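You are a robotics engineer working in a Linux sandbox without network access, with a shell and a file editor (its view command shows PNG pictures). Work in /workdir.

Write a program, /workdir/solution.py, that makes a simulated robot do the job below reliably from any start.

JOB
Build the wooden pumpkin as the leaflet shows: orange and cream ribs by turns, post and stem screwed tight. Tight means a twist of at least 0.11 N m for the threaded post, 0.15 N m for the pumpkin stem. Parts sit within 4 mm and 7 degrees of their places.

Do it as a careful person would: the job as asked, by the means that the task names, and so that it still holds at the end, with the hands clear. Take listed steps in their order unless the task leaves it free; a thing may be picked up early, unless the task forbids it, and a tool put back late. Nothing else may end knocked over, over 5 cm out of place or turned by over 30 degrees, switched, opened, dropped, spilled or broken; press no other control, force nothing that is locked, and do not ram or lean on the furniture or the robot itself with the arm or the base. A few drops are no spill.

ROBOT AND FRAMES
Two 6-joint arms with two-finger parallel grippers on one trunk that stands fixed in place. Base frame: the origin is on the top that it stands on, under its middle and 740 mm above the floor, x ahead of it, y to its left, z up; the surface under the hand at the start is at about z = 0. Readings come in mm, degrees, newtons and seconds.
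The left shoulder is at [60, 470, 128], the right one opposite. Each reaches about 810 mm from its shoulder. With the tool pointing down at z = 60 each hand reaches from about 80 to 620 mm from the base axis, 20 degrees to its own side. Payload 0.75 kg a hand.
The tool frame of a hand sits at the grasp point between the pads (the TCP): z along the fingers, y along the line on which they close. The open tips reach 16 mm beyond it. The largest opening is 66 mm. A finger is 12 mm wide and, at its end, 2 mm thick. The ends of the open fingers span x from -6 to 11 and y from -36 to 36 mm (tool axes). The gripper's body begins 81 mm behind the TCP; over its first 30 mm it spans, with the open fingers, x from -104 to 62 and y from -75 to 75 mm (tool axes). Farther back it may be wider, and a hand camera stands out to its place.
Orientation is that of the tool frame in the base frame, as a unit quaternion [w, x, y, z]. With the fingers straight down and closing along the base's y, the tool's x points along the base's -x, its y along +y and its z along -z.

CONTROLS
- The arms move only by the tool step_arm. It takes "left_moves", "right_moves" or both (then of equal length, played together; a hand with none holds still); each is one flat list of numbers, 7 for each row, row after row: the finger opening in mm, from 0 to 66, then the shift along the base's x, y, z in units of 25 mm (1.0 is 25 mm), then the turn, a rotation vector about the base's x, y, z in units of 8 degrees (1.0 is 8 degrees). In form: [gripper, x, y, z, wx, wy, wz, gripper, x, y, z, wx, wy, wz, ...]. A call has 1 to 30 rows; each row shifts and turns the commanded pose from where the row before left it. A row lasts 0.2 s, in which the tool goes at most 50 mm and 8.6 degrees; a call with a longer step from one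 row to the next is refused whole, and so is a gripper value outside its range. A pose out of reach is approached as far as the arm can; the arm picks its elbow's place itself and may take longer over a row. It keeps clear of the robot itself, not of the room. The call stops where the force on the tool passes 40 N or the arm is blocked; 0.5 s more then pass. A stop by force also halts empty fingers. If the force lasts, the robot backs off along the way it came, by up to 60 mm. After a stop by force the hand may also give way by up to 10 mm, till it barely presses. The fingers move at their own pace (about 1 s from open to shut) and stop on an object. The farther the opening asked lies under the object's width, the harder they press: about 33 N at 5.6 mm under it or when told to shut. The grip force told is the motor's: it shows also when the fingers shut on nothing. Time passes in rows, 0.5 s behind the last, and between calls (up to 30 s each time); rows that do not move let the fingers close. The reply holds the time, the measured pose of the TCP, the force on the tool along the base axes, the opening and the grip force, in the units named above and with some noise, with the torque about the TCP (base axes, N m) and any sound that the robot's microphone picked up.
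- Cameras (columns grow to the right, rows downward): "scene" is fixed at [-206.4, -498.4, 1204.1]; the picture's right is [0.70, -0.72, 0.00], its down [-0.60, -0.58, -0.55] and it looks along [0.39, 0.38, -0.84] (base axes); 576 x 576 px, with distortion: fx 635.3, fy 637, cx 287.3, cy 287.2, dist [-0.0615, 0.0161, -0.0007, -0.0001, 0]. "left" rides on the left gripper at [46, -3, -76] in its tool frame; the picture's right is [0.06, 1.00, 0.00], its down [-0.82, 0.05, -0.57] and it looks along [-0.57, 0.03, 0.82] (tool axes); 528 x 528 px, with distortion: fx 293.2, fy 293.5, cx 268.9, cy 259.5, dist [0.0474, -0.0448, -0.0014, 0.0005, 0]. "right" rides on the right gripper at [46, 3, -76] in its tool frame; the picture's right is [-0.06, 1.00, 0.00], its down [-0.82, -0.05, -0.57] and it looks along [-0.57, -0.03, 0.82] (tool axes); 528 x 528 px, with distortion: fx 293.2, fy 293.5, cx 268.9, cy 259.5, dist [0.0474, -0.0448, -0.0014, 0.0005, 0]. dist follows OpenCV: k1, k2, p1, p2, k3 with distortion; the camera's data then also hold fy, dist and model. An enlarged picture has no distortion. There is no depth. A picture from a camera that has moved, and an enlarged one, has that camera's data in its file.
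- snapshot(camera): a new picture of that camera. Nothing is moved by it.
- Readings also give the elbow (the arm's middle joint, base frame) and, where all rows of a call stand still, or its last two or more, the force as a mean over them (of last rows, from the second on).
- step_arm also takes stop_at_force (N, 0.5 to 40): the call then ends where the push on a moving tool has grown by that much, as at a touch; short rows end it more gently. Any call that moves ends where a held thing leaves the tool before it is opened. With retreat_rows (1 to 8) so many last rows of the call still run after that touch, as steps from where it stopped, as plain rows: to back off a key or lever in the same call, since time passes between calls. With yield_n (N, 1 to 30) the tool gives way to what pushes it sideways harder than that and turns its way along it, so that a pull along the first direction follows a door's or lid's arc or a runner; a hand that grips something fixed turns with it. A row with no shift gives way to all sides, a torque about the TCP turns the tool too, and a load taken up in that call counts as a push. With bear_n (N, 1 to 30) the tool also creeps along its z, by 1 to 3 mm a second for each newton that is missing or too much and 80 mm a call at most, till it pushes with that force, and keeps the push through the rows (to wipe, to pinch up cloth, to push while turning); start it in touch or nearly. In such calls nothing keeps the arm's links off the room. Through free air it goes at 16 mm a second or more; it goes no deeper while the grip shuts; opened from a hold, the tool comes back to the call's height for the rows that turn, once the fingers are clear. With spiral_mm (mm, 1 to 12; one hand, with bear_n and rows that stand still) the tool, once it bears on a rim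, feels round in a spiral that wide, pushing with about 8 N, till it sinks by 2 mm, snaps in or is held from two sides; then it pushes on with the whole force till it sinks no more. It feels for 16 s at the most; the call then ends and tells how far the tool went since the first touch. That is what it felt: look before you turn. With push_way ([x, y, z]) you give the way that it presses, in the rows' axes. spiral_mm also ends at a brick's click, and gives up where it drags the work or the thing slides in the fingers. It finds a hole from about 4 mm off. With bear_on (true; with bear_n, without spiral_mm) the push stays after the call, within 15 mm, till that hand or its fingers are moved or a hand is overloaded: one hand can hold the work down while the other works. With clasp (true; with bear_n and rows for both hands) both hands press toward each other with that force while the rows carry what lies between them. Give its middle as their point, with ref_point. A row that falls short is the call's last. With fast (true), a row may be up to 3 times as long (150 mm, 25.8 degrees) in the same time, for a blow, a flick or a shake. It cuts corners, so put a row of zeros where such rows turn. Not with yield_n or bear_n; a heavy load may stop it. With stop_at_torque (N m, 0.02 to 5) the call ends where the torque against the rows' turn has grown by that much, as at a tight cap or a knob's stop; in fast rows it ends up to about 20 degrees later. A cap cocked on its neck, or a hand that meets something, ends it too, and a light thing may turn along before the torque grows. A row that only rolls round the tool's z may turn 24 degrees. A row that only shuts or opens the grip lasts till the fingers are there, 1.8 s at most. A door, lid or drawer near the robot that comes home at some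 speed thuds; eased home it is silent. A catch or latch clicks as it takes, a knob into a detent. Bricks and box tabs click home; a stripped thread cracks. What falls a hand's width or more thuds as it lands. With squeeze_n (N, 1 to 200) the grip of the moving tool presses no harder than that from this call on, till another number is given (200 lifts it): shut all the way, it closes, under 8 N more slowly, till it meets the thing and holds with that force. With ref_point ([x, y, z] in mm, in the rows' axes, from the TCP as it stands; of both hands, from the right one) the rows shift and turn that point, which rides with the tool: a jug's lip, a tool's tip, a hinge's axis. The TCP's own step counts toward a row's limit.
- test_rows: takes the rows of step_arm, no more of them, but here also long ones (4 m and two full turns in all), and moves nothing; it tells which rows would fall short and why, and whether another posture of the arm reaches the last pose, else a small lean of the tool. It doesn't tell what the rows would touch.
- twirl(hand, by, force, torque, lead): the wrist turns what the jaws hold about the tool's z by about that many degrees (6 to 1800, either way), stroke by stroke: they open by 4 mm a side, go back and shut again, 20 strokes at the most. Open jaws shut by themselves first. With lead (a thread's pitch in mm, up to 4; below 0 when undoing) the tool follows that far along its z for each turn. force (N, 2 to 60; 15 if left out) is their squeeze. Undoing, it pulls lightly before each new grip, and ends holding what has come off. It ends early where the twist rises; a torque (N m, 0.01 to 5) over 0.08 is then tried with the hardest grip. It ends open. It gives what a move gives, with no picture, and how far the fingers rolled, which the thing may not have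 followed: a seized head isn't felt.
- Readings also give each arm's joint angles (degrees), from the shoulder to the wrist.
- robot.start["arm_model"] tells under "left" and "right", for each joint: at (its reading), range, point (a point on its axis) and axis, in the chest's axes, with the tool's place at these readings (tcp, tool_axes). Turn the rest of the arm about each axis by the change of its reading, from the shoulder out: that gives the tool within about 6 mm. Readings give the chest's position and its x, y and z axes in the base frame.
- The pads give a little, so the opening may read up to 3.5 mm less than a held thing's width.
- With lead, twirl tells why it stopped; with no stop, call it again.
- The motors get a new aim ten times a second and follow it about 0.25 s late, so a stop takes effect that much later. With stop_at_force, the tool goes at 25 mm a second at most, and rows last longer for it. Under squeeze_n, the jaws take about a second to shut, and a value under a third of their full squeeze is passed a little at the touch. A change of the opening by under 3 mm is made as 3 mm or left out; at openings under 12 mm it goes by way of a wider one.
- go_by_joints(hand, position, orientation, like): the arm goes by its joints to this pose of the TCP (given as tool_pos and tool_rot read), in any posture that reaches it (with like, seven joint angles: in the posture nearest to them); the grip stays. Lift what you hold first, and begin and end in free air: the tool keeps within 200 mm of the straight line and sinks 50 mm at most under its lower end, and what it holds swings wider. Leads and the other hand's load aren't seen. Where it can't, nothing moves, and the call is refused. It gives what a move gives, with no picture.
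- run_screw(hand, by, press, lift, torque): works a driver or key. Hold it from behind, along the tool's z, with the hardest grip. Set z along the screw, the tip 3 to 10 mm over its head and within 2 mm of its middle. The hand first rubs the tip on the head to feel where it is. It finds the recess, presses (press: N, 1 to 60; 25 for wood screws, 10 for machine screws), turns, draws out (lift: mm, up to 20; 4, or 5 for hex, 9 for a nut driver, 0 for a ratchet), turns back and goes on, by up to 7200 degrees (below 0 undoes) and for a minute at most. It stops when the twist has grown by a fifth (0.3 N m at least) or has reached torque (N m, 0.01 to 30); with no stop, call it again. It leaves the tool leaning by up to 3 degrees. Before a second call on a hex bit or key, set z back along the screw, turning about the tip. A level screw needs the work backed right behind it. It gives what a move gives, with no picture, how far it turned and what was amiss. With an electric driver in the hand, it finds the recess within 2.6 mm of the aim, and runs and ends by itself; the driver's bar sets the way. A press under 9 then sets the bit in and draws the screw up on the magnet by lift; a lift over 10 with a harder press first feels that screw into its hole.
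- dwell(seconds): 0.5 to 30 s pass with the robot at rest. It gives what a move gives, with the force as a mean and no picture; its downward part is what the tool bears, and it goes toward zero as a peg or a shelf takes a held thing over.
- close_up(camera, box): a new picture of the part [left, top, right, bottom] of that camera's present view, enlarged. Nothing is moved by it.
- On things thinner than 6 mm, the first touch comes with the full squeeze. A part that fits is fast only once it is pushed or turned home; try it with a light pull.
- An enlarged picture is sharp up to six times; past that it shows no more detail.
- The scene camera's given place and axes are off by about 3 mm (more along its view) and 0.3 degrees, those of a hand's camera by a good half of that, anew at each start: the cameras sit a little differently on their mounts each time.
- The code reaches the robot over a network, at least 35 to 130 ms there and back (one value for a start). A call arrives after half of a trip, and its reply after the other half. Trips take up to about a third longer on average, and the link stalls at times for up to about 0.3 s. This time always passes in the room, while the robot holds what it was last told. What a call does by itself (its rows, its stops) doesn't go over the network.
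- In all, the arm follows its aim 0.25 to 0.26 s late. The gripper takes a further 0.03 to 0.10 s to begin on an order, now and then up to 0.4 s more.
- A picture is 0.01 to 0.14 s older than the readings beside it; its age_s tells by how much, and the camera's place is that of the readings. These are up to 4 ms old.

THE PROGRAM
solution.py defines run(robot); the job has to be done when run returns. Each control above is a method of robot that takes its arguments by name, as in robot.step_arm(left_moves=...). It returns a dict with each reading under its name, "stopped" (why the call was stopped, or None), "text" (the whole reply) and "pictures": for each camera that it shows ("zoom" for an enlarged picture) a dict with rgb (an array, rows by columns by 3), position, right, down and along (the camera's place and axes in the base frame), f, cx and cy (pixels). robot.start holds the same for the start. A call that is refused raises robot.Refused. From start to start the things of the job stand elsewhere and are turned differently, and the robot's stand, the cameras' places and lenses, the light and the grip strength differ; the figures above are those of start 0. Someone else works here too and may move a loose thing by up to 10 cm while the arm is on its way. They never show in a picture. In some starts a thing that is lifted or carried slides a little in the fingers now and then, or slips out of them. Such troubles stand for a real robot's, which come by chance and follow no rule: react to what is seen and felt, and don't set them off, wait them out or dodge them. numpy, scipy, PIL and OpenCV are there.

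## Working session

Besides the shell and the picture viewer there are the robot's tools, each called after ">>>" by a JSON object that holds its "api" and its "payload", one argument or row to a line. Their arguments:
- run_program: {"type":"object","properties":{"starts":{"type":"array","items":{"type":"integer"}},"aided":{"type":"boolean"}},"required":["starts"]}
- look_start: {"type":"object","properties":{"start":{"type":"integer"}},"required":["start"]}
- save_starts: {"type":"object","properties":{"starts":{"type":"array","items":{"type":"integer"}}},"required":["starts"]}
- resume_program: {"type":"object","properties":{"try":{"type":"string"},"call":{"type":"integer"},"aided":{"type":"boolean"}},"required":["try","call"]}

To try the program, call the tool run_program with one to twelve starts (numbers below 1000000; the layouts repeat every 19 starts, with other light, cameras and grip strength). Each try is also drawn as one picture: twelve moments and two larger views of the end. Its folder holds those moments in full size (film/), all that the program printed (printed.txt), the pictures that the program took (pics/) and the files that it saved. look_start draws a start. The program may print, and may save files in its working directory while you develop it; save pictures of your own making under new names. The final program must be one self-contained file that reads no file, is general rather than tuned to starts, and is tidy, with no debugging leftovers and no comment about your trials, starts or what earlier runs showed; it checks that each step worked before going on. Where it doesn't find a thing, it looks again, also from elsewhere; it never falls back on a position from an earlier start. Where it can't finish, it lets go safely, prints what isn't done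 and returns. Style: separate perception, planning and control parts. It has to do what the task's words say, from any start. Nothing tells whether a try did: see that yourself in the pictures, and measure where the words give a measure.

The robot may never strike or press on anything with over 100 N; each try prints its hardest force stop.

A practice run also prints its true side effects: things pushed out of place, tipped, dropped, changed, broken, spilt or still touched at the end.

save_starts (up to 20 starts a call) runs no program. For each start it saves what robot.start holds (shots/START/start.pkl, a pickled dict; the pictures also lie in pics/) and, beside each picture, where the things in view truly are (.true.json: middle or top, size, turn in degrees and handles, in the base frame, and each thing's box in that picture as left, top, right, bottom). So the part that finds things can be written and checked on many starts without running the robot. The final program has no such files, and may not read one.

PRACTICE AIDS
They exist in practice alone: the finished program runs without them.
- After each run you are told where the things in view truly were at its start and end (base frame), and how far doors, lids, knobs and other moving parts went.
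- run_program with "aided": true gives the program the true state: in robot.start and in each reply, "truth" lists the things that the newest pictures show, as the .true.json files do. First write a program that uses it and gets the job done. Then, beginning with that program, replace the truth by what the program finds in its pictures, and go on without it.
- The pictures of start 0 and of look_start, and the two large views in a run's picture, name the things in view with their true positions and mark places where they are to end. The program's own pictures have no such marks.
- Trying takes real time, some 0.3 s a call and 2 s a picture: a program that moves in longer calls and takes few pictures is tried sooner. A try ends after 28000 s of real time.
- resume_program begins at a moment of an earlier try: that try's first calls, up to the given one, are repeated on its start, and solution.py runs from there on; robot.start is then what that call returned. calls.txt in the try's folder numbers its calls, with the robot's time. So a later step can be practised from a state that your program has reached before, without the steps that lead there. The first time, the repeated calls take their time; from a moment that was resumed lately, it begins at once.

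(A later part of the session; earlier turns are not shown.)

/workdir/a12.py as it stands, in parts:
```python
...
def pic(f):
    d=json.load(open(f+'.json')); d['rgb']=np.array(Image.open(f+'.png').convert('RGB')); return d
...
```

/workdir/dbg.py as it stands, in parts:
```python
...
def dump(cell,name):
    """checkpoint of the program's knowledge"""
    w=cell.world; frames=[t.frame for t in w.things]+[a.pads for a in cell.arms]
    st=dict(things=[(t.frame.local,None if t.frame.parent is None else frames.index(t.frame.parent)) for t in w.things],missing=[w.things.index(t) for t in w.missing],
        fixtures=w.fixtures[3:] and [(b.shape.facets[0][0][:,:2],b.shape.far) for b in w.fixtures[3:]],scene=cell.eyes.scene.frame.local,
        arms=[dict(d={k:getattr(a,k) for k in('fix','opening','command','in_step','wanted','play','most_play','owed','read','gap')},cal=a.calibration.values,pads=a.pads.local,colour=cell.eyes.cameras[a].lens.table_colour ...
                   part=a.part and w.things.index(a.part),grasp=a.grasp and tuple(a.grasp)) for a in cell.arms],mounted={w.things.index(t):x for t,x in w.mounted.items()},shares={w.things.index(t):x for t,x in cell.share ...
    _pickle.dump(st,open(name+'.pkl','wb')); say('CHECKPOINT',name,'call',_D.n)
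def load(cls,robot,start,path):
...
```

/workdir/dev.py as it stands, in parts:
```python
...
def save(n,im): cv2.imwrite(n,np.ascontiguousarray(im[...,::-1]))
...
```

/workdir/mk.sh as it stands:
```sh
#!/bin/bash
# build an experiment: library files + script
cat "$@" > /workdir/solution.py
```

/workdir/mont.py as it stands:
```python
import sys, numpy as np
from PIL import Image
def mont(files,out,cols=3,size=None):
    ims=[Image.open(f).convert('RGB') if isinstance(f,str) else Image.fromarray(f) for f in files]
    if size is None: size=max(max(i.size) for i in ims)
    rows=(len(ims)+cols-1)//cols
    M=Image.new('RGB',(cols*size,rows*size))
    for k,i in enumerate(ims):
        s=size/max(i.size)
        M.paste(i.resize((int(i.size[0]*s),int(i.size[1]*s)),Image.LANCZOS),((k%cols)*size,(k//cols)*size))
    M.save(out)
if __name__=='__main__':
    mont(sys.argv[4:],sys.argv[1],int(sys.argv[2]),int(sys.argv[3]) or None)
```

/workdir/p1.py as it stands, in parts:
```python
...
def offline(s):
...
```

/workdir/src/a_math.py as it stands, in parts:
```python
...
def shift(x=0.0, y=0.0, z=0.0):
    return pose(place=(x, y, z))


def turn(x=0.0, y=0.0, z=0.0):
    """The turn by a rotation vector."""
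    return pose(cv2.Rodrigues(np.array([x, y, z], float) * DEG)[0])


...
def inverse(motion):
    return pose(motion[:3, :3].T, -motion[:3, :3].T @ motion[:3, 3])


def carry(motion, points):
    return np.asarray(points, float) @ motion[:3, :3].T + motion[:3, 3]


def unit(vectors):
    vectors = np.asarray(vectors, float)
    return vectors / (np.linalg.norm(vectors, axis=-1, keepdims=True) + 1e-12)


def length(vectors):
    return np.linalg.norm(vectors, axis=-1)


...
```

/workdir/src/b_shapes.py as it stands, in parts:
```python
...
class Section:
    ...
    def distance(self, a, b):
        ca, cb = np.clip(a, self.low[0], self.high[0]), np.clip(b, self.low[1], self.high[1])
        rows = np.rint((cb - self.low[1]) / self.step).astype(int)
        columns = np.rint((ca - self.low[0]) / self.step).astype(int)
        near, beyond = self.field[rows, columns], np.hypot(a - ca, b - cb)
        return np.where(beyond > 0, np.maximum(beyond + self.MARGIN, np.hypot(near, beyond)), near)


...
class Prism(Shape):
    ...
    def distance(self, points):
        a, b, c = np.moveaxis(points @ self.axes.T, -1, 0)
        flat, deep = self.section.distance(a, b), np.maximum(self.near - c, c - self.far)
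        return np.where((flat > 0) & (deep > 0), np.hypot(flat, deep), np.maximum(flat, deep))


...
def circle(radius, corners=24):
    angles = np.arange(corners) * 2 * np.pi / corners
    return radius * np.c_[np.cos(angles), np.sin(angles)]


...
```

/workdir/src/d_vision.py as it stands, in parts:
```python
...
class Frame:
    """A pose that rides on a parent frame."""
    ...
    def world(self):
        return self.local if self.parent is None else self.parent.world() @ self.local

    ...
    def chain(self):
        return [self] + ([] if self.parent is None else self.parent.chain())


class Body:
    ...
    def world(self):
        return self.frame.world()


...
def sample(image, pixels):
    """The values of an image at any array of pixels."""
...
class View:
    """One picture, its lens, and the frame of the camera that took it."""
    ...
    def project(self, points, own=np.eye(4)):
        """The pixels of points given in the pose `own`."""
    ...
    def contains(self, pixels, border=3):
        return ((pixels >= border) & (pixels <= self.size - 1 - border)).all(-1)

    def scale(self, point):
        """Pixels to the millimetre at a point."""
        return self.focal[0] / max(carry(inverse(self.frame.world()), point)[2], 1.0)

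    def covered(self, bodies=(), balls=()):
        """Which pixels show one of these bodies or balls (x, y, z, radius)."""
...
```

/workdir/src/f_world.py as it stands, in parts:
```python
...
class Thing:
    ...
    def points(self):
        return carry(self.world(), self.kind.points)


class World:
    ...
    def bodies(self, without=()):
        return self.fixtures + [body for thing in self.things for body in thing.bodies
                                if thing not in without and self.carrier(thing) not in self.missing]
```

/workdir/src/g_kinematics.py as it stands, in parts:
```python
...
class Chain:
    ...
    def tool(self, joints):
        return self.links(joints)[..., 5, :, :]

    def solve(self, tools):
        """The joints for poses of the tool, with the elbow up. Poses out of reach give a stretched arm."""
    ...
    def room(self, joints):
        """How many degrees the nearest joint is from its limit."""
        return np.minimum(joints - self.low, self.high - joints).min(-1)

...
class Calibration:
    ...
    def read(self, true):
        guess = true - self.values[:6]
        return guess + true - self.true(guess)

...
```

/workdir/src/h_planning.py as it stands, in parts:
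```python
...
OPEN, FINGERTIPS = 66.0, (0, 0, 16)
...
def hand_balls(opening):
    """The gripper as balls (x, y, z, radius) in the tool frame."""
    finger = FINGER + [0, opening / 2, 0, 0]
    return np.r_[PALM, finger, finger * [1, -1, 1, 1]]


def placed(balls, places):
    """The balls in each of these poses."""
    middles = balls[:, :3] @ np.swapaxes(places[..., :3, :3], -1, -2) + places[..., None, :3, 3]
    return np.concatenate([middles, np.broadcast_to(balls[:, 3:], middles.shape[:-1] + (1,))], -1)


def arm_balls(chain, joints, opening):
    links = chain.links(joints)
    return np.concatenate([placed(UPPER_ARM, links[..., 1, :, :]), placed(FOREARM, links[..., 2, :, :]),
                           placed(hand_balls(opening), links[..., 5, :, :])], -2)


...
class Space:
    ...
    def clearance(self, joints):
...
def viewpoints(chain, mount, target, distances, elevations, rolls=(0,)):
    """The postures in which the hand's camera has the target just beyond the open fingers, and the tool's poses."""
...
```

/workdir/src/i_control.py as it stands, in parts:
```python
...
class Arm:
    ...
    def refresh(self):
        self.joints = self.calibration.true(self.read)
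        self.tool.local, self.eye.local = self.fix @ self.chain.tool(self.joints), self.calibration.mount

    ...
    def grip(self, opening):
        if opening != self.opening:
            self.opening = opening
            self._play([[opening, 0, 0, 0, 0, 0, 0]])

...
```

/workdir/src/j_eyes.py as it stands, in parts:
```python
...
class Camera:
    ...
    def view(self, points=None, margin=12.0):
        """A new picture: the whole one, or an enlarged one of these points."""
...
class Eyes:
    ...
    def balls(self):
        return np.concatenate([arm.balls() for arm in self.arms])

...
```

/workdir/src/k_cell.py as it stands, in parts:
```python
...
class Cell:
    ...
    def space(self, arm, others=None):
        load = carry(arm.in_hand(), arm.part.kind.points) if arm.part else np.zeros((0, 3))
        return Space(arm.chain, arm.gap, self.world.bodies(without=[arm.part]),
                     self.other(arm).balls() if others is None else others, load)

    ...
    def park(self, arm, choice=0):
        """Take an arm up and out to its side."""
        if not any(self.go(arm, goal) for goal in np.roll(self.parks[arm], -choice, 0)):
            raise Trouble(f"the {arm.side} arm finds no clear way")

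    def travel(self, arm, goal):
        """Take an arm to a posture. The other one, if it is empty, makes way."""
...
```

>>> {"api": "resume_program", "payload": {
  "try": "033_start7",
  "call": 703,
  "aided": true
}}

```text
start 7: the program ran to its end; ended at 1254 s after 317 calls; force stops 0; side effects: none; picture: runs/034_start7/film.png
truly, at the start (base frame, mm): round pumpkin base middle [259.0, -73.0, 19.0], turned -82.0 degrees; orange rib middle [352.0, 451.0, 78.0], turned 178.0 degrees; cream rib middle [348.0, 363.0, 78.0], turned 178.0 degrees; orange rib middle [350.0, 407.0, 78.0], turned 178.0 degrees; cream rib middle [477.0, -283.0, 78.0], turned -151.0 degrees; orange rib middle [455.0, -244.0, 78.0], turned -151.0 degrees; cream rib middle [346.0, 319.0, 78.0], turned 178.0 degrees; orange rib middle [498.0, -321.0, 78.0], turned -151.0 degrees; cream rib middle [520.0, -360.0, 78.0], turned -151.0 degrees; green crown middle [154.0, 123.0, 11.0], turned -98.0 degrees; wooden leaf middle [245.0, -310.0, 43.0], turned -177.0 degrees; wooden leaf middle [248.0, -354.0, 43.0], turned -177.0 degrees; threaded post middle [338.0, 276.0, 81.0], turned 88.0 degrees; pumpkin stem middle [102.0, -202.0, 22.0], turned 74.0 degrees; short rib rack middle [482.0, -305.0, 11.0], turned -61.0 degrees; leaf block middle [270.0, -331.0, 11.0], turned -87.0 degrees
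truly, at the end (base frame, mm): round pumpkin base middle [260.0, -73.0, 19.0], turned -81.0 degrees; orange rib middle [272.0, -135.0, 80.0], turned -81.0 degrees; cream rib middle [298.0, -22.0, 80.0], turned 54.0 degrees; orange rib middle [251.0, -10.0, 80.0], turned 99.0 degrees; cream rib middle [225.0, -125.0, 80.0], turned -126.0 degrees; orange rib middle [197.0, -80.0, 80.0], turned -171.0 degrees; cream rib middle [209.0, -35.0, 80.0], turned 144.0 degrees; orange rib middle [323.0, -63.0, 80.0], turned 9.0 degrees; cream rib middle [311.0, -110.0, 80.0], turned -36.0 degrees; green crown middle [260.0, -73.0, 153.0], turned -80.0 degrees; wooden leaf middle [245.0, -310.0, 43.0], turned -177.0 degrees; wooden leaf middle [248.0, -354.0, 43.0], turned -177.0 degrees; threaded post middle [260.0, -73.0, 99.0], turned -147.0 degrees; pumpkin stem middle [260.0, -73.0, 186.0], turned 45.0 degrees; leaf block middle [270.0, -331.0, 11.0], turned -87.0 degrees; short rib rack middle [481.0, -305.0, 11.0], turned -61.0 degrees
b:0.89/0.67 rib:0.83/0.90 rib:0.83/0.86 post:0.86/0.00 stem:0.51/0.91 | crown[ 0.1 -0.   1.1 -1.   0.4 10.5] orange rib[-0.1  0.1  0.7 -1.7  0.2  0.3] orange rib[-0.1  0.1  0.6 -0.2 -0.4 -0.2] orange rib[-0.  -0.2  0.1  1.6  0.3  0.2] cream rib[-0.1  0.   0.4 -1.8 -0.  -0.8] post[-0.2  0.3 -1.  -0.3 -0.5 -0. ] stem[ 0.2 -0.  -0.3  1.6 -0.9 -0. ] cam[ 0.   0.1  0.9 -0.  -0.   0. ]
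[317  1254s cpu  16]    gauge [  0.38   0.13 -23.82] [ 0.57 -0.58 -1.73] sup 0.93
[317  1254s cpu  16]    CROWN 2.3
................................................................................................................................................................................................................................................................................................................................................................................................................................................................................................................................................................................................................................................................................................................................................................................................................................................................................................................................................................................................................................................................................................................................................................................................................................................................................................................................................................................................................................................................................................................................................................................................................................................................................................................................................................................................................................................................................................................................................................................................................................................................................
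```

```bash
cd /workdir && grep -v " fit " runs/034_start7/printed.txt | uniq | cut -c1-130 | awk '/pressed/{f=1} f' | grep -v -E "^\.\.\." | head -120
```

```text
[ 56   966s cpu   3]    pressed 24.8 calls 15 [ 3.4 -4.5  9.9] [0.28 0.66 0.37 0.09 0.1  0.31]
[ 59   966s cpu   4]    gauge [ -0.51  -0.93 -24.12] [-0.36  1.02 -0.23] sup 0.94 [ 0.64 -0.1  -0.66  0.24  0.84  0.35]
[ 59   966s cpu   4] release left
[ 60   968s cpu   4]       TRUE threaded post (259, -73, 99, -144, 0)
[ 61   970s cpu   4]       TRUE green crown (259, -74, 153, -77, 0)
[ 65   971s cpu   4]    gauge [ -0.41  -1.06 -24.27] [-0.34 -0.05  0.25] sup 0.94
[ 65   971s cpu   4]    OFFSEAT crown [-0.94  0.58 -0.27 -0.34 -0.05  0.25]
[ 65   971s cpu   4]    ROUTE stem [('right', 1.5, [0.0, 0.0, 25.0], 30)]
[ 65   971s cpu   4] pick stem
[ 65   971s cpu   4] reach_for right stem
[ 65   971s cpu   4] travel right
[ 69   977s cpu   5] travel right
[ 78   988s cpu   5]       TRUE green crown (259, -74, 153, -78, 0)
[ 80   990s cpu   5]       TRUE round pumpkin base (260, -73, 19, -81, 0)
[ 80   990s cpu   5]       TRUE green crown (259, -73, 153, -78, 0)
[ 80   990s cpu   5]       TRUE threaded post (260, -73, 99, -144, 0)
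[ 81   991s cpu   5]       TRUE green crown (260, -73, 153, -77, 0)
[ 84   994s cpu   5]       TRUE pumpkin stem (103, -200, 22, 73, 0)
[ 84   994s cpu   5]    took 21.8 30.2
[ 85   995s cpu   5]       TRUE pumpkin stem (103, -200, 24, 72, 1)
[ 86   996s cpu   5]       TRUE pumpkin stem (104, -198, 28, 72, 1)
[ 87   997s cpu   5]       TRUE pumpkin stem (103, -200, 29, 72, 2)
[ 88   998s cpu   5]       TRUE pumpkin stem (103, -200, 32, 72, 2)
[ 89   999s cpu   5]       TRUE pumpkin stem (103, -200, 35, 72, 1)
[ 90  1000s cpu   5]       TRUE pumpkin stem (103, -200, 37, 72, 2)
[ 91  1002s cpu   5]       TRUE pumpkin stem (103, -201, 49, 72, 2)
[ 92  1002s cpu   5] hover right post
[ 92  1002s cpu   5] travel right
[ 92  1002s cpu   5] park left
[ 93  1008s cpu   5]       TRUE pumpkin stem (103, -200, 50, 72, 2)
[ 95  1013s cpu   5]       TRUE pumpkin stem (256, -73, 207, 70, 1)
[ 96  1013s cpu   5] watch right
[ 96  1013s cpu   5] travel left
[ 97  1019s cpu   5]       TRUE pumpkin stem (257, -72, 207, 70, 1)
[101  1019s cpu   6]    gauge [-3.74 -0.23  9.89] [-1.17 -1.08 -0.77] sup 0.86 [ 1.82 -0.38  5.32 -0.01 -0.8   0.35]
[102  1021s cpu   6]       TRUE pumpkin stem (262, -74, 213, 71, 1)
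[104  1022s cpu   6]       TRUE pumpkin stem (260, -72, 213, 71, 1)
[105  1023s cpu   6]       TRUE pumpkin stem (260, -75, 209, 71, 2)
[106  1024s cpu   6]       TRUE pumpkin stem (261, -74, 213, 71, 1)
[107  1025s cpu   6]       TRUE pumpkin stem (261, -72, 215, 71, 1)
[108  1026s cpu   6]       TRUE pumpkin stem (260, -74, 211, 71, 1)
[109  1027s cpu   6]       TRUE pumpkin stem (260, -74, 213, 71, 1)
[112  1027s cpu   7]    gauge [-0.78 -0.95 16.12] [ 0.05  0.5  -0.2 ] sup 0.89 [ 1.8  -0.41  5.34 -0.2  -0.52  0.09]
[113  1029s cpu   7]       TRUE pumpkin stem (260, -73, 207, 71, 1)
[114  1030s cpu   7]       TRUE pumpkin stem (261, -74, 202, 71, 1)
[115  1030s cpu   7]       TRUE pumpkin stem (261, -73, 203, 71, 1)
[118  1030s cpu   7]    gauge [ 0.26 -0.03  5.93] [0.32 0.36 0.08] sup 0.88 [ 1.7  -0.46  5.44  0.08 -0.71  0.02]
[119  1032s cpu   7]       TRUE pumpkin stem (261, -72, 202, 71, 1)
[120  1034s cpu   7]       TRUE pumpkin stem (261, -73, 200, 71, 2)
[121  1034s cpu   7]       TRUE pumpkin stem (261, -73, 197, 71, 2)
[122  1035s cpu   7]       TRUE pumpkin stem (261, -73, 195, 71, 2)
[123  1036s cpu   7]       TRUE pumpkin stem (261, -72, 194, 71, 1)
[124  1037s cpu   7]       TRUE pumpkin stem (261, -73, 191, 70, 0)
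[125  1038s cpu   7]       TRUE green crown (260, -72, 153, -77, 0)
[125  1038s cpu   7]       TRUE pumpkin stem (260, -73, 191, 70, 0)
[126  1039s cpu   8]       TRUE green crown (260, -73, 153, -77, 0)
[127  1040s cpu   8]       TRUE green crown (260, -72, 153, -77, 0)
[127  1040s cpu   8]       TRUE pumpkin stem (260, -72, 191, 69, 0)
[127  1040s cpu   8]    pressed 6.1 calls 9 [ 4.6  4.  11.9] [0.35 0.6  0.47 0.19 0.1  0.3 ]
[130  1040s cpu   8]    gauge [-0.3  -0.84 -6.12] [ 0.97 -0.78  0.19] sup 0.84 [ 1.53 -0.43  5.75  0.62 -2.04  0.28]
[130  1040s cpu   8] release right
[131  1042s cpu   8]       TRUE pumpkin stem (260, -73, 191, 69, 0)
[132  1044s cpu   8]       TRUE green crown (260, -73, 153, -77, 0)
[137  1046s cpu   9]    gauge [ -0.32  -0.75 -11.76] [ 0.76 -0.28 -0.  ] sup 0.88
[137  1046s cpu   9]    OFFSEAT stem [-0.02 -0.82 -0.77  0.76 -0.28 -0.  ]
[140  1046s cpu  10]    gauge [ -0.66  -0.58 -24.02] [-0.82 -0.14  0.6 ] sup 0.94
[140  1046s cpu  10]    CROWN 4.6
[140  1046s cpu  10] screw_down stem post
[140  1046s cpu  10] park left
[141  1053s cpu  10] reach_for right stem
[141  1053s cpu  10] travel right
[143  1058s cpu  10] travel right
[162  1076s cpu  11]    gauge [ 0.33  0.22 -7.6 ] [0.62 0.6  0.01] sup 0.89
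[168  1083s cpu  11]       TRUE green crown (260, -72, 153, -77, 0)
[168  1083s cpu  11]       TRUE pumpkin stem (261, -72, 191, 69, 0)
[169  1084s cpu  11]       TRUE pumpkin stem (260, -72, 191, 50, 0)
[170  1085s cpu  11]       TRUE pumpkin stem (260, -72, 191, 30, 0)
[171  1086s cpu  11]       TRUE pumpkin stem (260, -72, 190, 10, 0)
[172  1088s cpu  11]       TRUE green crown (260, -73, 153, -77, 0)
[172  1088s cpu  11]       TRUE pumpkin stem (261, -73, 190, -10, 0)
[173  1089s cpu  11]       TRUE pumpkin stem (261, -73, 190, -29, 0)
[174  1090s cpu  11]       TRUE pumpkin stem (260, -73, 190, -49, 0)
[175  1091s cpu  11]       TRUE pumpkin stem (260, -73, 190, -69, 0)
[176  1092s cpu  11]       TRUE pumpkin stem (260, -73, 190, -84, 0)
[177  1094s cpu  11]       TRUE pumpkin stem (260, -73, 190, -104, 0)
[178  1095s cpu  11]       TRUE pumpkin stem (260, -73, 190, -123, 0)
[179  1096s cpu  11]       TRUE pumpkin stem (260, -73, 190, -142, 0)
[180  1097s cpu  11]       TRUE pumpkin stem (260, -73, 190, -162, 0)
[181  1098s cpu  11]       TRUE pumpkin stem (260, -73, 190, 179, 0)
[182  1099s cpu  11]       TRUE pumpkin stem (260, -73, 190, 159, 0)
[183  1100s cpu  11]       TRUE pumpkin stem (260, -73, 190, 139, 0)
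[184  1102s cpu  11]       TRUE pumpkin stem (260, -73, 190, 119, 0)
[185  1102s cpu  11]    stroke 0.052 friction 0.103 calls 17 gap 22.3
[190  1109s cpu  11]    gauge [ 0.3   0.24 -8.37] [0.69 1.08 0.01] sup 0.78
[195  1114s cpu  11]       TRUE pumpkin stem (261, -73, 190, 119, 0)
[196  1115s cpu  11]       TRUE pumpkin stem (261, -73, 189, 99, 0)
[197  1117s cpu  11]       TRUE pumpkin stem (261, -72, 189, 79, 0)
[198  1118s cpu  11]       TRUE pumpkin stem (261, -73, 189, 59, 0)
[199  1119s cpu  11]       TRUE pumpkin stem (261, -73, 189, 39, 0)
[200  1120s cpu  11]       TRUE pumpkin stem (260, -73, 189, 19, 0)
[201  1122s cpu  11]       TRUE pumpkin stem (260, -73, 189, -1, 0)
[202  1123s cpu  11]       TRUE pumpkin stem (260, -73, 189, -21, 0)
[203  1124s cpu  11]       TRUE pumpkin stem (260, -73, 189, -41, 0)
[204  1125s cpu  11]       TRUE pumpkin stem (260, -73, 189, -61, 0)
[205  1126s cpu  11]       TRUE pumpkin stem (260, -73, 189, -81, 0)
[206  1127s cpu  11]       TRUE pumpkin stem (260, -73, 189, -101, 0)
[207  1128s cpu  11]       TRUE pumpkin stem (260, -73, 189, -121, 0)
[208  1130s cpu  11]       TRUE pumpkin stem (261, -73, 189, -141, 0)
[209  1131s cpu  11]       TRUE pumpkin stem (261, -73, 189, -161, 0)
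[210  1132s cpu  11]       TRUE pumpkin stem (261, -73, 189, 179, 0)
[211  1133s cpu  11]       TRUE pumpkin stem (261, -73, 188, 159, 0)
[212  1134s cpu  11]    stroke 0.048 friction 0.103 calls 17 gap 22.3
[213  1135s cpu  11]       TRUE pumpkin stem (260, -73, 188, 159, 0)
[216  1139s cpu  12]    gauge [ 0.34  0.44 -9.14] [ 0.26 -0.48  0.  ] sup 0.70
[221  1145s cpu  12]       TRUE pumpkin stem (261, -73, 188, 159, 0)
[222  1146s cpu  12]       TRUE pumpkin stem (260, -73, 188, 140, 0)
[223  1147s cpu  12]       TRUE pumpkin stem (260, -72, 188, 120, 0)
[224  1148s cpu  12]       TRUE green crown (260, -72, 153, -77, 0)
[224  1148s cpu  12]       TRUE pumpkin stem (260, -72, 188, 99, 0)
[225  1150s cpu  12]       TRUE green crown (260, -73, 153, -77, 0)
```

```bash
cd /workdir && ls runs/034_start7/pics | grep png | sed -n 14,34p | tr '\n' ' '; grep -v " fit " runs/034_start7/printed.txt | uniq | cut -c1-130 | tail -42 | grep -v -E "^\.\.\."
```

```text
757_zoom.png 759_zoom.png 777_zoom.png 778_zoom.png 779_zoom.png 784_zoom.png 785_zoom.png 786_zoom.png 795_zoom.png 796_zoom.png 797_zoom.png 813_zoom.png 814_zoom.png 815_zoom.png 819_zoom.png 820_zoom.png 821_zoom.png 823_scene.png 824_zoom.png 827_scene.png 828_zoom.png [275  1208s cpu  13]       TRUE pumpkin stem (260, -73, 186, 173, 0)
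[276  1210s cpu  13]       TRUE pumpkin stem (260, -73, 186, 153, 0)
[277  1211s cpu  13]       TRUE pumpkin stem (260, -73, 186, 133, 0)
[278  1212s cpu  13]       TRUE pumpkin stem (260, -73, 186, 113, 0)
[279  1213s cpu  13]       TRUE pumpkin stem (260, -73, 186, 93, 0)
[280  1214s cpu  13]       TRUE pumpkin stem (260, -73, 186, 72, 0)
[281  1216s cpu  13]       TRUE green crown (260, -73, 153, -78, 0)
[281  1216s cpu  13]       TRUE pumpkin stem (260, -73, 186, 53, 0)
[282  1216s cpu  13]       TRUE green crown (260, -73, 153, -80, 0)
[282  1216s cpu  13]       TRUE threaded post (260, -73, 99, -146, 0)
[282  1216s cpu  13]       TRUE pumpkin stem (260, -73, 186, 49, 0)
[283  1217s cpu  13]       TRUE green crown (260, -73, 153, -82, 0)
[283  1217s cpu  13]       TRUE threaded post (260, -73, 99, -148, 0)
[283  1217s cpu  13]       TRUE pumpkin stem (260, -73, 186, 45, 0)
[284  1218s cpu  13]       TRUE green crown (260, -73, 153, -85, 0)
[284  1218s cpu  13]       TRUE threaded post (260, -73, 99, -151, 0)
[284  1218s cpu  13]       TRUE pumpkin stem (260, -73, 186, 41, 0)
[284  1218s cpu  13]    stroke 0.197 friction 0.103 calls 12 gap 22.4
[288  1220s cpu  13]    gauge [  0.38  -0.49 -10.72] [-0.01  0.42  0.01] sup 0.83
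[292  1225s cpu  13]       TRUE green crown (260, -73, 153, -88, 0)
[292  1225s cpu  13]       TRUE threaded post (260, -73, 99, -153, 0)
[292  1225s cpu  13]       TRUE pumpkin stem (260, -73, 186, 38, 0)
[293  1225s cpu  13]       TRUE green crown (260, -73, 153, -90, 0)
[293  1225s cpu  13]       TRUE threaded post (260, -73, 99, -156, 0)
[293  1225s cpu  13]       TRUE pumpkin stem (260, -73, 186, 35, 0)
[293  1225s cpu  13]    stroke 0.221 friction 0.103 calls 2 gap 22.4
[297  1228s cpu  14]    gauge [  0.05  -0.38 -10.74] [-0.34 -0.74  0.  ] sup 0.67
[297  1228s cpu  14]    OFFSEAT stem [ 0.19 -0.33  0.26 -0.34 -0.74  0.  ]
[299  1228s cpu  14]    gauge [ -0.12   0.05 -24.14] [ -1.41  -0.83 -13.67] sup 0.93
[299  1228s cpu  14]    CROWN -9.7
[299  1228s cpu  14] swivel crown
[299  1228s cpu  14] reach_for right crown
[299  1228s cpu  14] travel right
[302  1235s cpu  15] travel right
[311  1249s cpu  15]       TRUE green crown (260, -73, 153, -81, 0)
[311  1249s cpu  15]       TRUE threaded post (260, -73, 99, -147, 0)
[311  1249s cpu  15]       TRUE pumpkin stem (260, -73, 186, 44, 0)
[312  1250s cpu  15]       TRUE green crown (260, -73, 153, -80, 0)
[312  1250s cpu  15]       TRUE pumpkin stem (260, -73, 186, 45, 0)
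[317  1254s cpu  16]    gauge [  0.38   0.13 -23.82] [ 0.57 -0.58 -1.73] sup 0.93
[317  1254s cpu  16]    CROWN 2.3
```

```bash
cd /workdir && ls runs/034_start7/pics | grep png | sed -n 30,50p | tr '\n' ' '; sed -n '770,790p' runs/034_start7/calls.txt | tr '\n' ';'; python3 mont.py m.png 2 700 runs/034_start7/pics/83[1-9]_scene.png
```

```text
821_zoom.png 823_scene.png 824_zoom.png 827_scene.png 828_zoom.png 830_scene.png 832_scene.png 848_scene.png 850_scene.png 852_scene.png 854_scene.png 855_zoom.png 856_zoom.png 857_zoom.png 859_scene.png 866_zoom.png 867_zoom.png 868_zoom.png 872_zoom.png 873_zoom.png 874_zoom.png 770 975.7 s snapshot;771 975.8 s close_up;772 977.0 s step_arm;773 983.0 s step_arm;774 983.1 s snapshot;775 983.2 s close_up;776 984.4 s step_arm;777 984.4 s snapshot;778 986.2 s step_arm;779 986.3 s snapshot;780 987.3 s step_arm;781 988.3 s step_arm;782 989.2 s step_arm;783 990.2 s step_arm;784 991.2 s step_arm;785 992.1 s step_arm;786 993.1 s step_arm;787 994.3 s step_arm;788 995.2 s step_arm;789 996.2 s step_arm;790 997.2 s step_arm;
```

View /workdir/m.png

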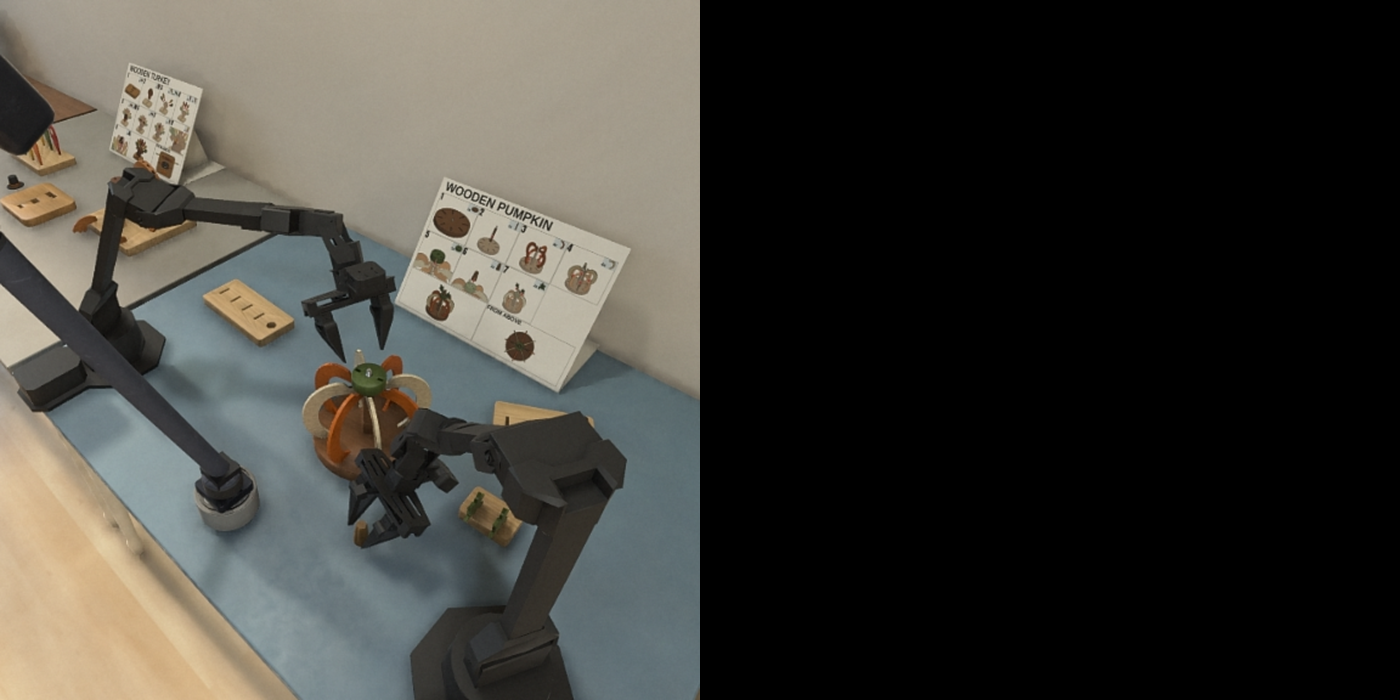

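```bash
cd /workdir && cat > a13.py <<'EOF'
exec(open('a12.py').read().split("if __name__=='__main__':\n  ims")[0])
exec(open('dbg.py').read())
class RR: Refused=Exception; start={}
c=load(Job,RR(),7,'runs/033_start7/s10.pkl'); w=c.world; a=c.arms[1]
cr=pickle.load(open('runs/034_start7/creeps.pkl','rb'))
for n,side,free,c0,r0,c1,r1,step,moved,play in cr:
    if 76<n<86:
        a.read=r1; a.gap=43; a.refresh(); balls=a.balls()
        best=min(((b.shape.distance(carry(inverse(b.world()),balls[:,:3]))-balls[:,3]).min(),k,int((b.shape.distance(carry(inverse(b.world()),balls[:,:3]))-balls[:,3]).argmin())) for k,b in enumerate(w.bodies(without=[w.stem])))
        print(n,side,step,moved,best,a.tool.world()[:3,3])
        if n==80: R=r1
a.read=R; a.refresh()
print(a.joints, a.tool.world().round(2))
for r in w.ribs:
    p=carry(inverse(a.tool.world()),r.points()); k=length(p-[0,0,-90]).argmin(); print(r.name,p[k])
v=View(pic('runs/034_start7/pics/832_scene'),c.eyes.scene.frame); im=cv2.resize(v.rgb,None,fx=4,fy=4,interpolation=cv2.INTER_CUBIC)
a.read=[x for x in cr if x[0]>=78][0][4]; a.refresh()
for *m,r in a.balls(): cv2.circle(im,np.round(v.project(np.array(m))*4+1.5).astype(int),int(r*v.scale(np.array(m))*4),(255,255,0),1)
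Image.fromarray(im[1100:2000,900:1900]).save('m.png')
EOF
python3 a13.py
```

```text
77 right [-0.48  0.97 -2.46] [-1.14  0.73 -1.98] (np.float64(11.550909287063831), 2, 0) [  99.29 -199.86   32.06]
78 right [ 0.18  1.22 -2.94] [-1.88  0.65 -4.36] (np.float64(11.498439274269174), 2, 0) [  97.41 -199.27   27.69]
79 right [2.06 0.57 1.41] [-0.33 -1.65  0.44] (np.float64(11.456326368619557), 2, 0) [  97.08 -200.92   28.15]
80 right [2.4  2.22 0.98] [0.74 0.97 0.29] (np.float64(11.427242201094572), 2, 0) [  97.82 -199.94   28.44]
81 right [1.65 1.26 0.68] [2.24 3.88 0.86] (np.float64(11.392479452363887), 2, 0) [ 100.05 -196.06   29.25]
82 right [-0.58 -2.62 -0.18] [ 0.43 -1.22  0.7 ] (np.float64(11.38843181482494), 2, 0) [ 100.48 -197.27   29.97]
83 right [-1.01 -1.4  -0.89] [ 3.16 -0.99  1.31] (np.float64(11.48097528216914), 2, 0) [ 103.64 -198.24   31.3 ]
85 right [0.   0.   2.57] [-0.07 -0.21  2.1 ] (np.float64(11.514689635936378), 2, 0) [ 103.76 -198.01   33.39]
[ 60.6    2.97 135.29  35.77  55.23  55.11] [[  -0.81    0.32   -0.49   97.82]
 [   0.3     0.95    0.12 -199.94]
 [   0.5    -0.05   -0.86   28.44]
 [   0.      0.      0.      1.  ]]
orange rib [-103.09   76.29 -153.2 ]
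orange rib [ -36.28  181.45 -144.64]
cream rib [ -45.55  184.24 -149.72]
cream rib [ -32.2   172.02 -141.81]
orange rib [ 25.88 119.22 -77.92]
cream rib [ -36.71   65.37 -100.03]
orange rib [ -53.42  179.59 -154.7 ]
cream rib [ -56.21  169.39 -155.44]
```

View /workdir/m.png

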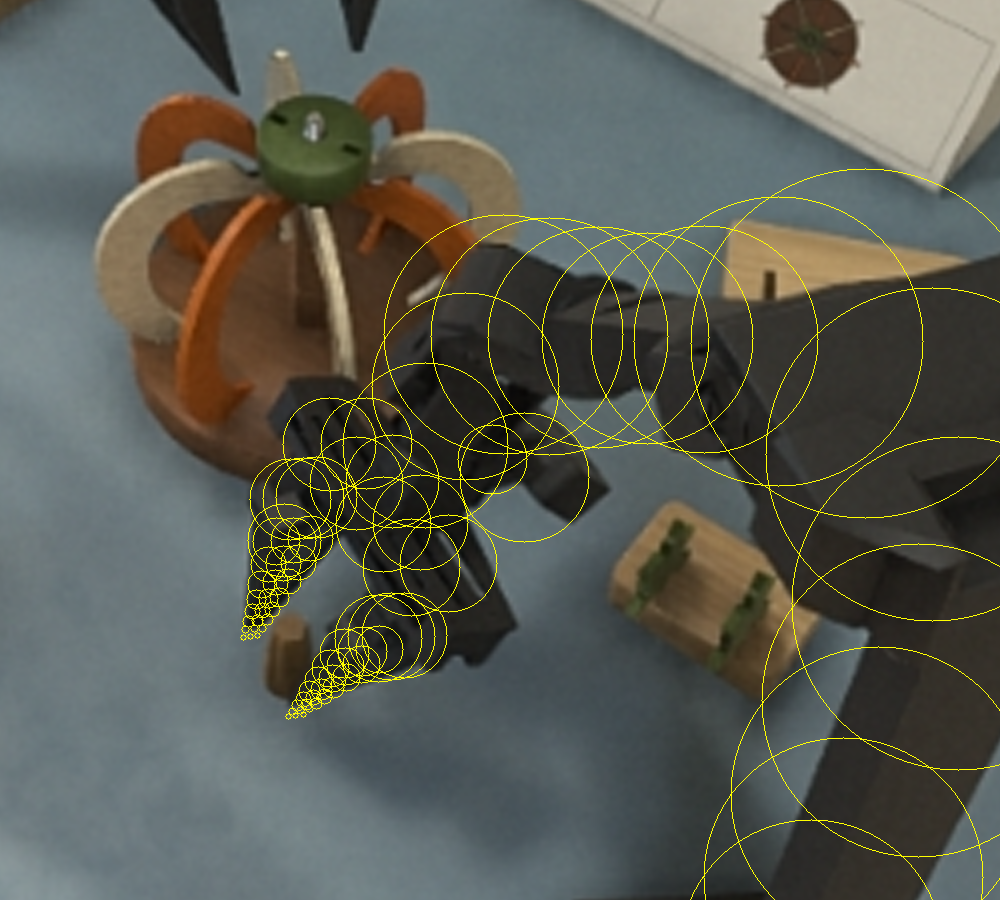

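```bash
cd /workdir && cat > x12.py <<'EOF'
def run(robot):
    job=load(Job,robot,7,'/workdir/runs/033_start7/s09.pkl'); w=job.world; L,R=job.arms; out=[]
    try:
        job.park(L); job.park(R); L.grip(OPEN)
        for opening,base in ((26,turn(y=180)),(66,turn(y=180)),(26,turn(z=50)@turn(y=105)),):
          R.grip(opening)
          for roll in (-100,-55,-10,35,80,125,170):
            tool=shift(400,-170,230 if base[2,2]<-0.9 else 330)@base@turn(z=roll); q=R.chain.solve(tool)
            if R.chain.room(q)<0 or (opening==66 and roll not in (-55,35)): continue
            job.travel(R,q)
            if roll in(-100,-55):
                target=carry(tool,(0,0,-90))
                js,tools=viewpoints(L.chain,L.calibration.mount,target,(300,),(0,10,20)); ok=job.space(L).clearance(js)>25; js,tools=js[ok],tools[ok]
                job.travel(L,js[np.argmax(tools[:,1,3]-np.abs(tools[:,0,3]-400)-tools[:,2,3])])
            for cam in (job.eyes.cameras[L],job.eyes.scene):
                v=cam.view(carry(R.tool.world(),np.mgrid[-100:61:160,-75:76:150,-200:17:216].reshape(3,-1).T),5)
                out.append(dict(rgb=v.rgb,f=v.focal[0],cx=v.centre[0],cy=v.centre[1],cam=inverse(R.tool.world())@cam.frame.world(),opening=R.gap,joints=R.joints))
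    except Exception: print(_tb.format_exc()[-1200:])
    _pickle.dump(out,open('views.pkl','wb')); print(len(out))
EOF
./mk.sh src/[a-y]_*.py dbg.py x12.py
```

```text
(no output)
```

>>> {"api": "resume_program", "payload": {
  "try": "033_start7",
  "call": 703,
  "aided": true
}}

```text
start 7: the program ran to its end; ended at 965 s after 34 calls; force stops 0; side effects: none; picture: runs/035_start7/film.png
truly, at the start (base frame, mm): round pumpkin base middle [259.0, -73.0, 19.0], turned -82.0 degrees; orange rib middle [352.0, 451.0, 78.0], turned 178.0 degrees; cream rib middle [348.0, 363.0, 78.0], turned 178.0 degrees; orange rib middle [350.0, 407.0, 78.0], turned 178.0 degrees; cream rib middle [477.0, -283.0, 78.0], turned -151.0 degrees; orange rib middle [455.0, -244.0, 78.0], turned -151.0 degrees; cream rib middle [346.0, 319.0, 78.0], turned 178.0 degrees; orange rib middle [498.0, -321.0, 78.0], turned -151.0 degrees; cream rib middle [520.0, -360.0, 78.0], turned -151.0 degrees; green crown middle [154.0, 123.0, 11.0], turned -98.0 degrees; wooden leaf middle [245.0, -310.0, 43.0], turned -177.0 degrees; wooden leaf middle [248.0, -354.0, 43.0], turned -177.0 degrees; threaded post middle [338.0, 276.0, 81.0], turned 88.0 degrees; pumpkin stem middle [102.0, -202.0, 22.0], turned 74.0 degrees; short rib rack middle [482.0, -305.0, 11.0], turned -61.0 degrees; leaf block middle [270.0, -331.0, 11.0], turned -87.0 degrees
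truly, at the end (base frame, mm): round pumpkin base middle [259.0, -73.0, 19.0], turned -81.0 degrees; orange rib middle [269.0, -136.0, 80.0], turned -81.0 degrees; cream rib middle [297.0, -22.0, 80.0], turned 54.0 degrees; orange rib middle [250.0, -11.0, 80.0], turned 98.0 degrees; cream rib middle [222.0, -124.0, 80.0], turned -127.0 degrees; orange rib middle [196.0, -83.0, 80.0], turned -171.0 degrees; cream rib middle [208.0, -36.0, 80.0], turned 143.0 degrees; orange rib middle [322.0, -64.0, 80.0], turned 9.0 degrees; cream rib middle [310.0, -111.0, 80.0], turned -36.0 degrees; green crown middle [154.0, 123.0, 11.0], turned -98.0 degrees; wooden leaf middle [245.0, -310.0, 43.0], turned -177.0 degrees; wooden leaf middle [248.0, -354.0, 43.0], turned -177.0 degrees; threaded post middle [259.0, -73.0, 99.0], turned -144.0 degrees; pumpkin stem middle [102.0, -202.0, 22.0], turned 74.0 degrees; short rib rack middle [481.0, -305.0, 11.0], turned -61.0 degrees; leaf block middle [270.0, -331.0, 11.0], turned -87.0 degrees
[  0     0s cpu   0]       TRUE round pumpkin base (259, -73, 19, -81, 0)
[  0     0s cpu   0]       TRUE green crown (154, 123, 11, -98, 0)
[  0     0s cpu   0]       TRUE threaded post (259, -73, 99, -144, 0)
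[  0     0s cpu   0]       TRUE pumpkin stem (102, -202, 22, 74, 0)
18
```

```bash
cd /workdir && cat > a14.py <<'EOF'
exec(open('a12.py').read().split("if __name__=='__main__':\n  ims")[0])
V=pickle.load(open('runs/035_start7/views.pkl','rb')); ims=[]
c=offline(7); ch=c.arms[1].chain
for k in map(int,sys.argv[1:]):
    d=V[k]; v=View(d,Frame(d['cam']),np.zeros(3)); im=(255*(d['rgb']/255)**0.55).astype(np.uint8).copy()
    balls=placed(arm_balls(ch,d['joints'],d['opening']),inverse(ch.tool(d['joints'])))
    m=v.covered(balls=balls).astype(np.uint8); cs,_=cv2.findContours(m,cv2.RETR_LIST,cv2.CHAIN_APPROX_NONE); cv2.drawContours(im,cs,-1,(255,255,0),1)
    B=np.mgrid[-37:38:74,-73:74:146,-116:-80:35].reshape(3,-1).T.astype(float); P=v.project(B).round().astype(int)
    for i in range(8):
        for j in range(i):
            if (B[i]!=B[j]).sum()==1: cv2.line(im,P[i],P[j],(255,0,0),1)
    cv2.putText(im,f"{k} {unit(d['cam'][:3,3]-[0,0,-90]).round(1)}",(5,20),0,0.6,(0,255,0),2)
    ims.append(cv2.resize(im,(500,500)))
while len(ims)%3: ims.append(ims[0]*0)
Image.fromarray(np.vstack([np.hstack(ims[k:k+3]) for k in range(0,len(ims),3)])).save('m.png')
EOF
python3 a14.py 0 2 4 6 8 10 12 14 16
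```

```text
(no output)
```

View /workdir/m.png

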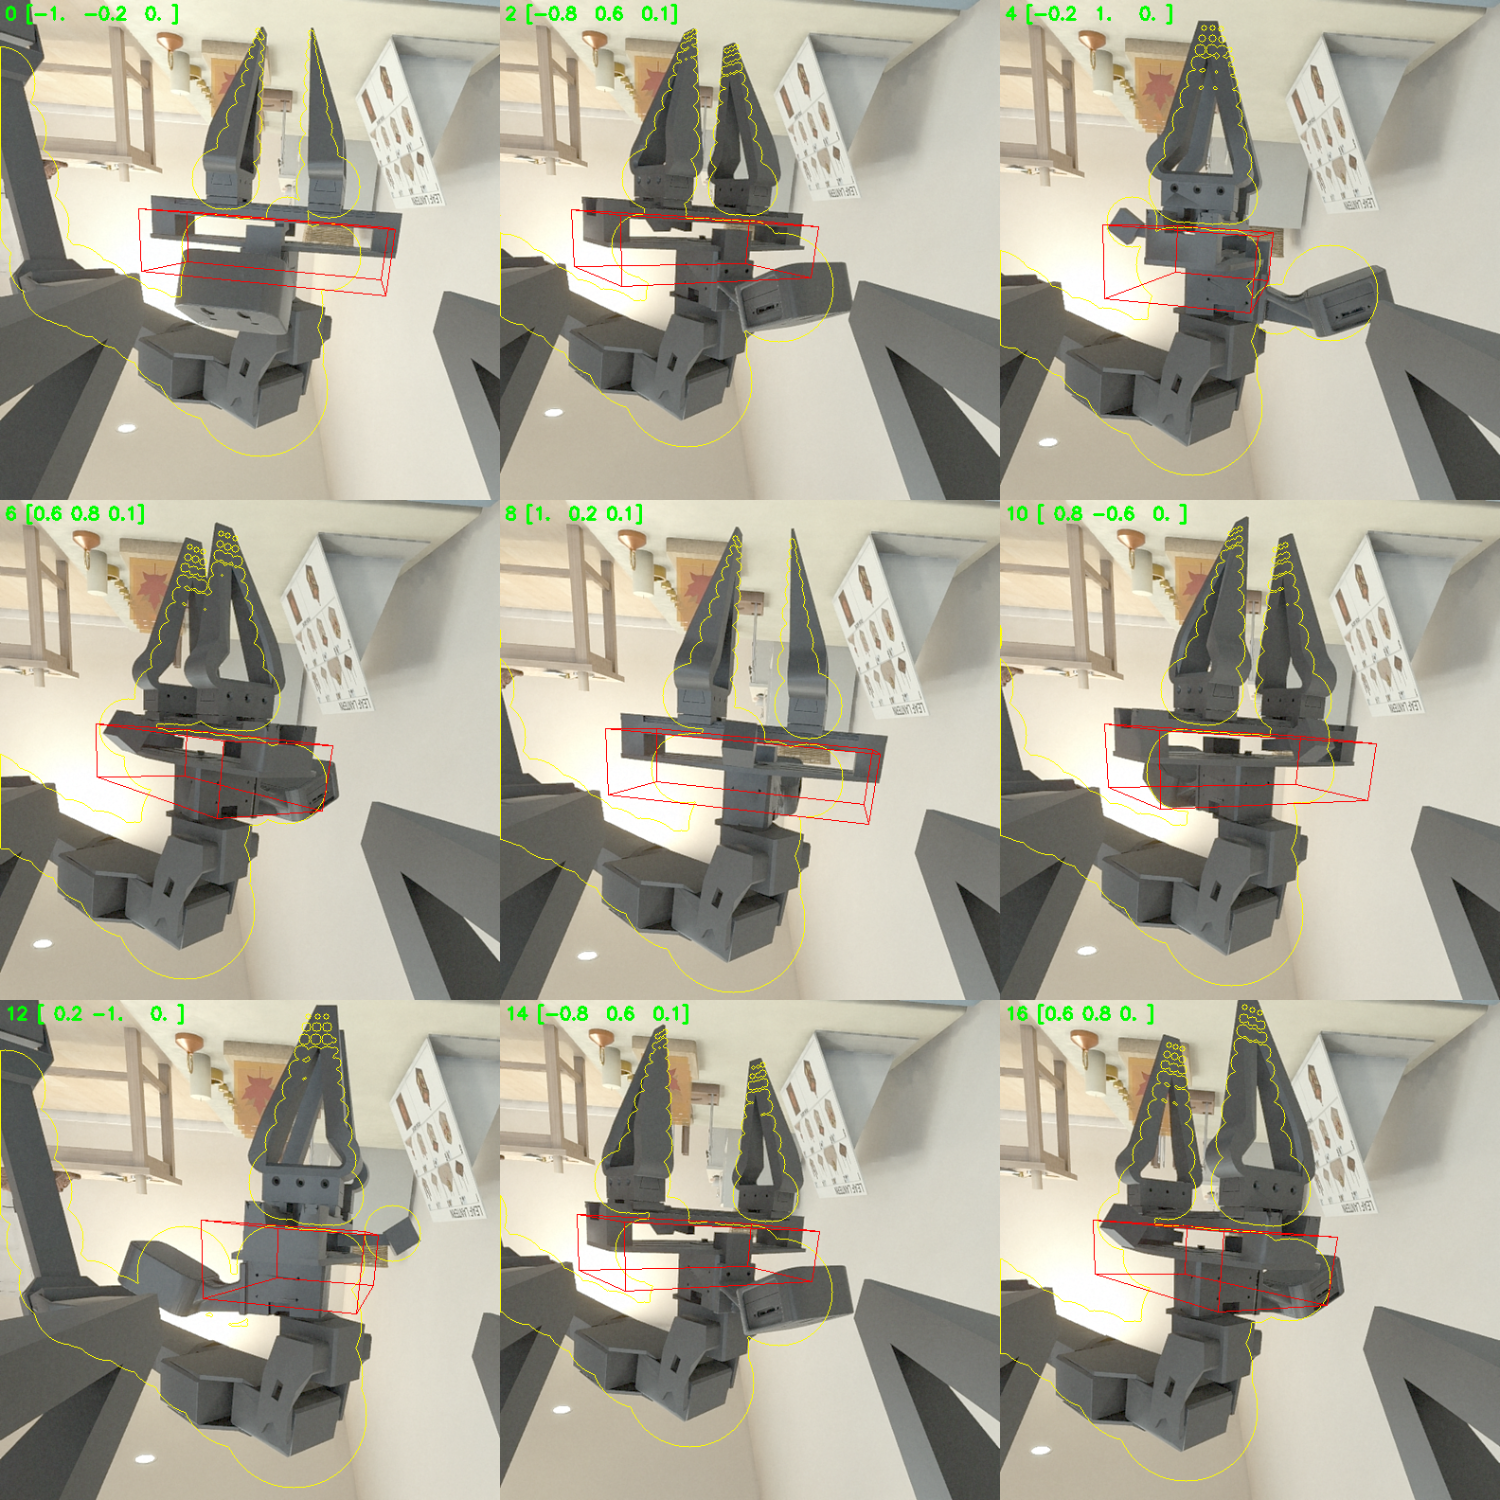

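```bash
cd /workdir && cat > a15.py <<'EOF'
exec(open('a12.py').read().split("if __name__=='__main__':\n  ims")[0])
V=pickle.load(open('runs/035_start7/views.pkl','rb'))
G=np.mgrid[-120:80:2,-90:91:2,-170:20:2]; P=G.reshape(3,-1).T.astype(float); votes=np.zeros(len(P))
for d in V[:14]:
    v=View(d,Frame(d['cam']),np.zeros(3)); rgb=d['rgb'].astype(float); dark=((rgb.max(-1)<105)&(np.ptp(rgb,axis=-1)<22)).astype(np.uint8)
    dark=cv2.dilate(cv2.morphologyEx(dark,cv2.MORPH_CLOSE,np.ones((5,5))),np.ones((3,3)))
    px=v.project(P); votes+=(sample(dark.astype(np.float32),px[:32000*64])<0.5)*v.contains(px) if len(P)<32000*64 else 0
H=(votes<1).reshape(G.shape[1:]); np.save('hull.npy',H)
B=hand_balls(26); ims=[]
for ax,(i,j) in ((1,(0,2)),(0,(1,2))):
    im=np.repeat((255-150*H.any(ax).T).astype(np.uint8)[...,None],3,2); im=cv2.resize(im,None,fx=8,fy=8,interpolation=cv2.INTER_NEAREST); lo=np.array([-121,-91,-171])
    for b in B: cv2.circle(im,((b[[i,j]]-lo[[i,j]])*4).astype(int),int(b[3]*4),(255,0,0),1)
    for t in range(-160,100,20):
        cv2.line(im,(int((t-lo[i])*4),0),(int((t-lo[i])*4),2000),(0,160,255),1); cv2.putText(im,str(t),(int((t-lo[i])*4),12),0,0.4,(0,0,0)); cv2.line(im,(0,int((t-lo[j])*4)),(2000,int((t-lo[j])*4)),(0,160,255),1); cv2.putText(im,str(t),(0,int((t-lo[j])*4)),0,0.4,(0,0,0))
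    ims.append(im)
top=np.hstack(ims); ims=[]
for z in (-62,-77,-94,-112,-130):
    k=(z+170)//2; im=np.repeat((255-150*H[:,:,k].T).astype(np.uint8)[...,None],3,2); im=cv2.resize(im,None,fx=3,fy=3,interpolation=cv2.INTER_NEAREST)
    for b in B:
        if abs(b[2]-z)<b[3]: cv2.circle(im,((b[:2]-lo[:2])*1.5).astype(int),int(np.sqrt(b[3]**2-(b[2]-z)**2)*1.5),(255,0,0),1)
    for t in range(-120,100,20): cv2.line(im,(int((t-lo[0])*1.5),0),(int((t-lo[0])*1.5),2000),(0,160,255),1); cv2.line(im,(0,int((t-lo[1])*1.5)),(2000,int((t-lo[1])*1.5)),(0,160,255),1)
    cv2.putText(im,str(z),(3,14),0,0.5,(0,0,0)); ims.append(im)
bot=np.hstack(ims); bot=np.pad(bot,((0,0),(0,top.shape[1]-bot.shape[1]),(0,0)))
Image.fromarray(np.vstack([top,bot])).save('m.png')
EOF
python3 a15.py
```

```text
(no output)
```

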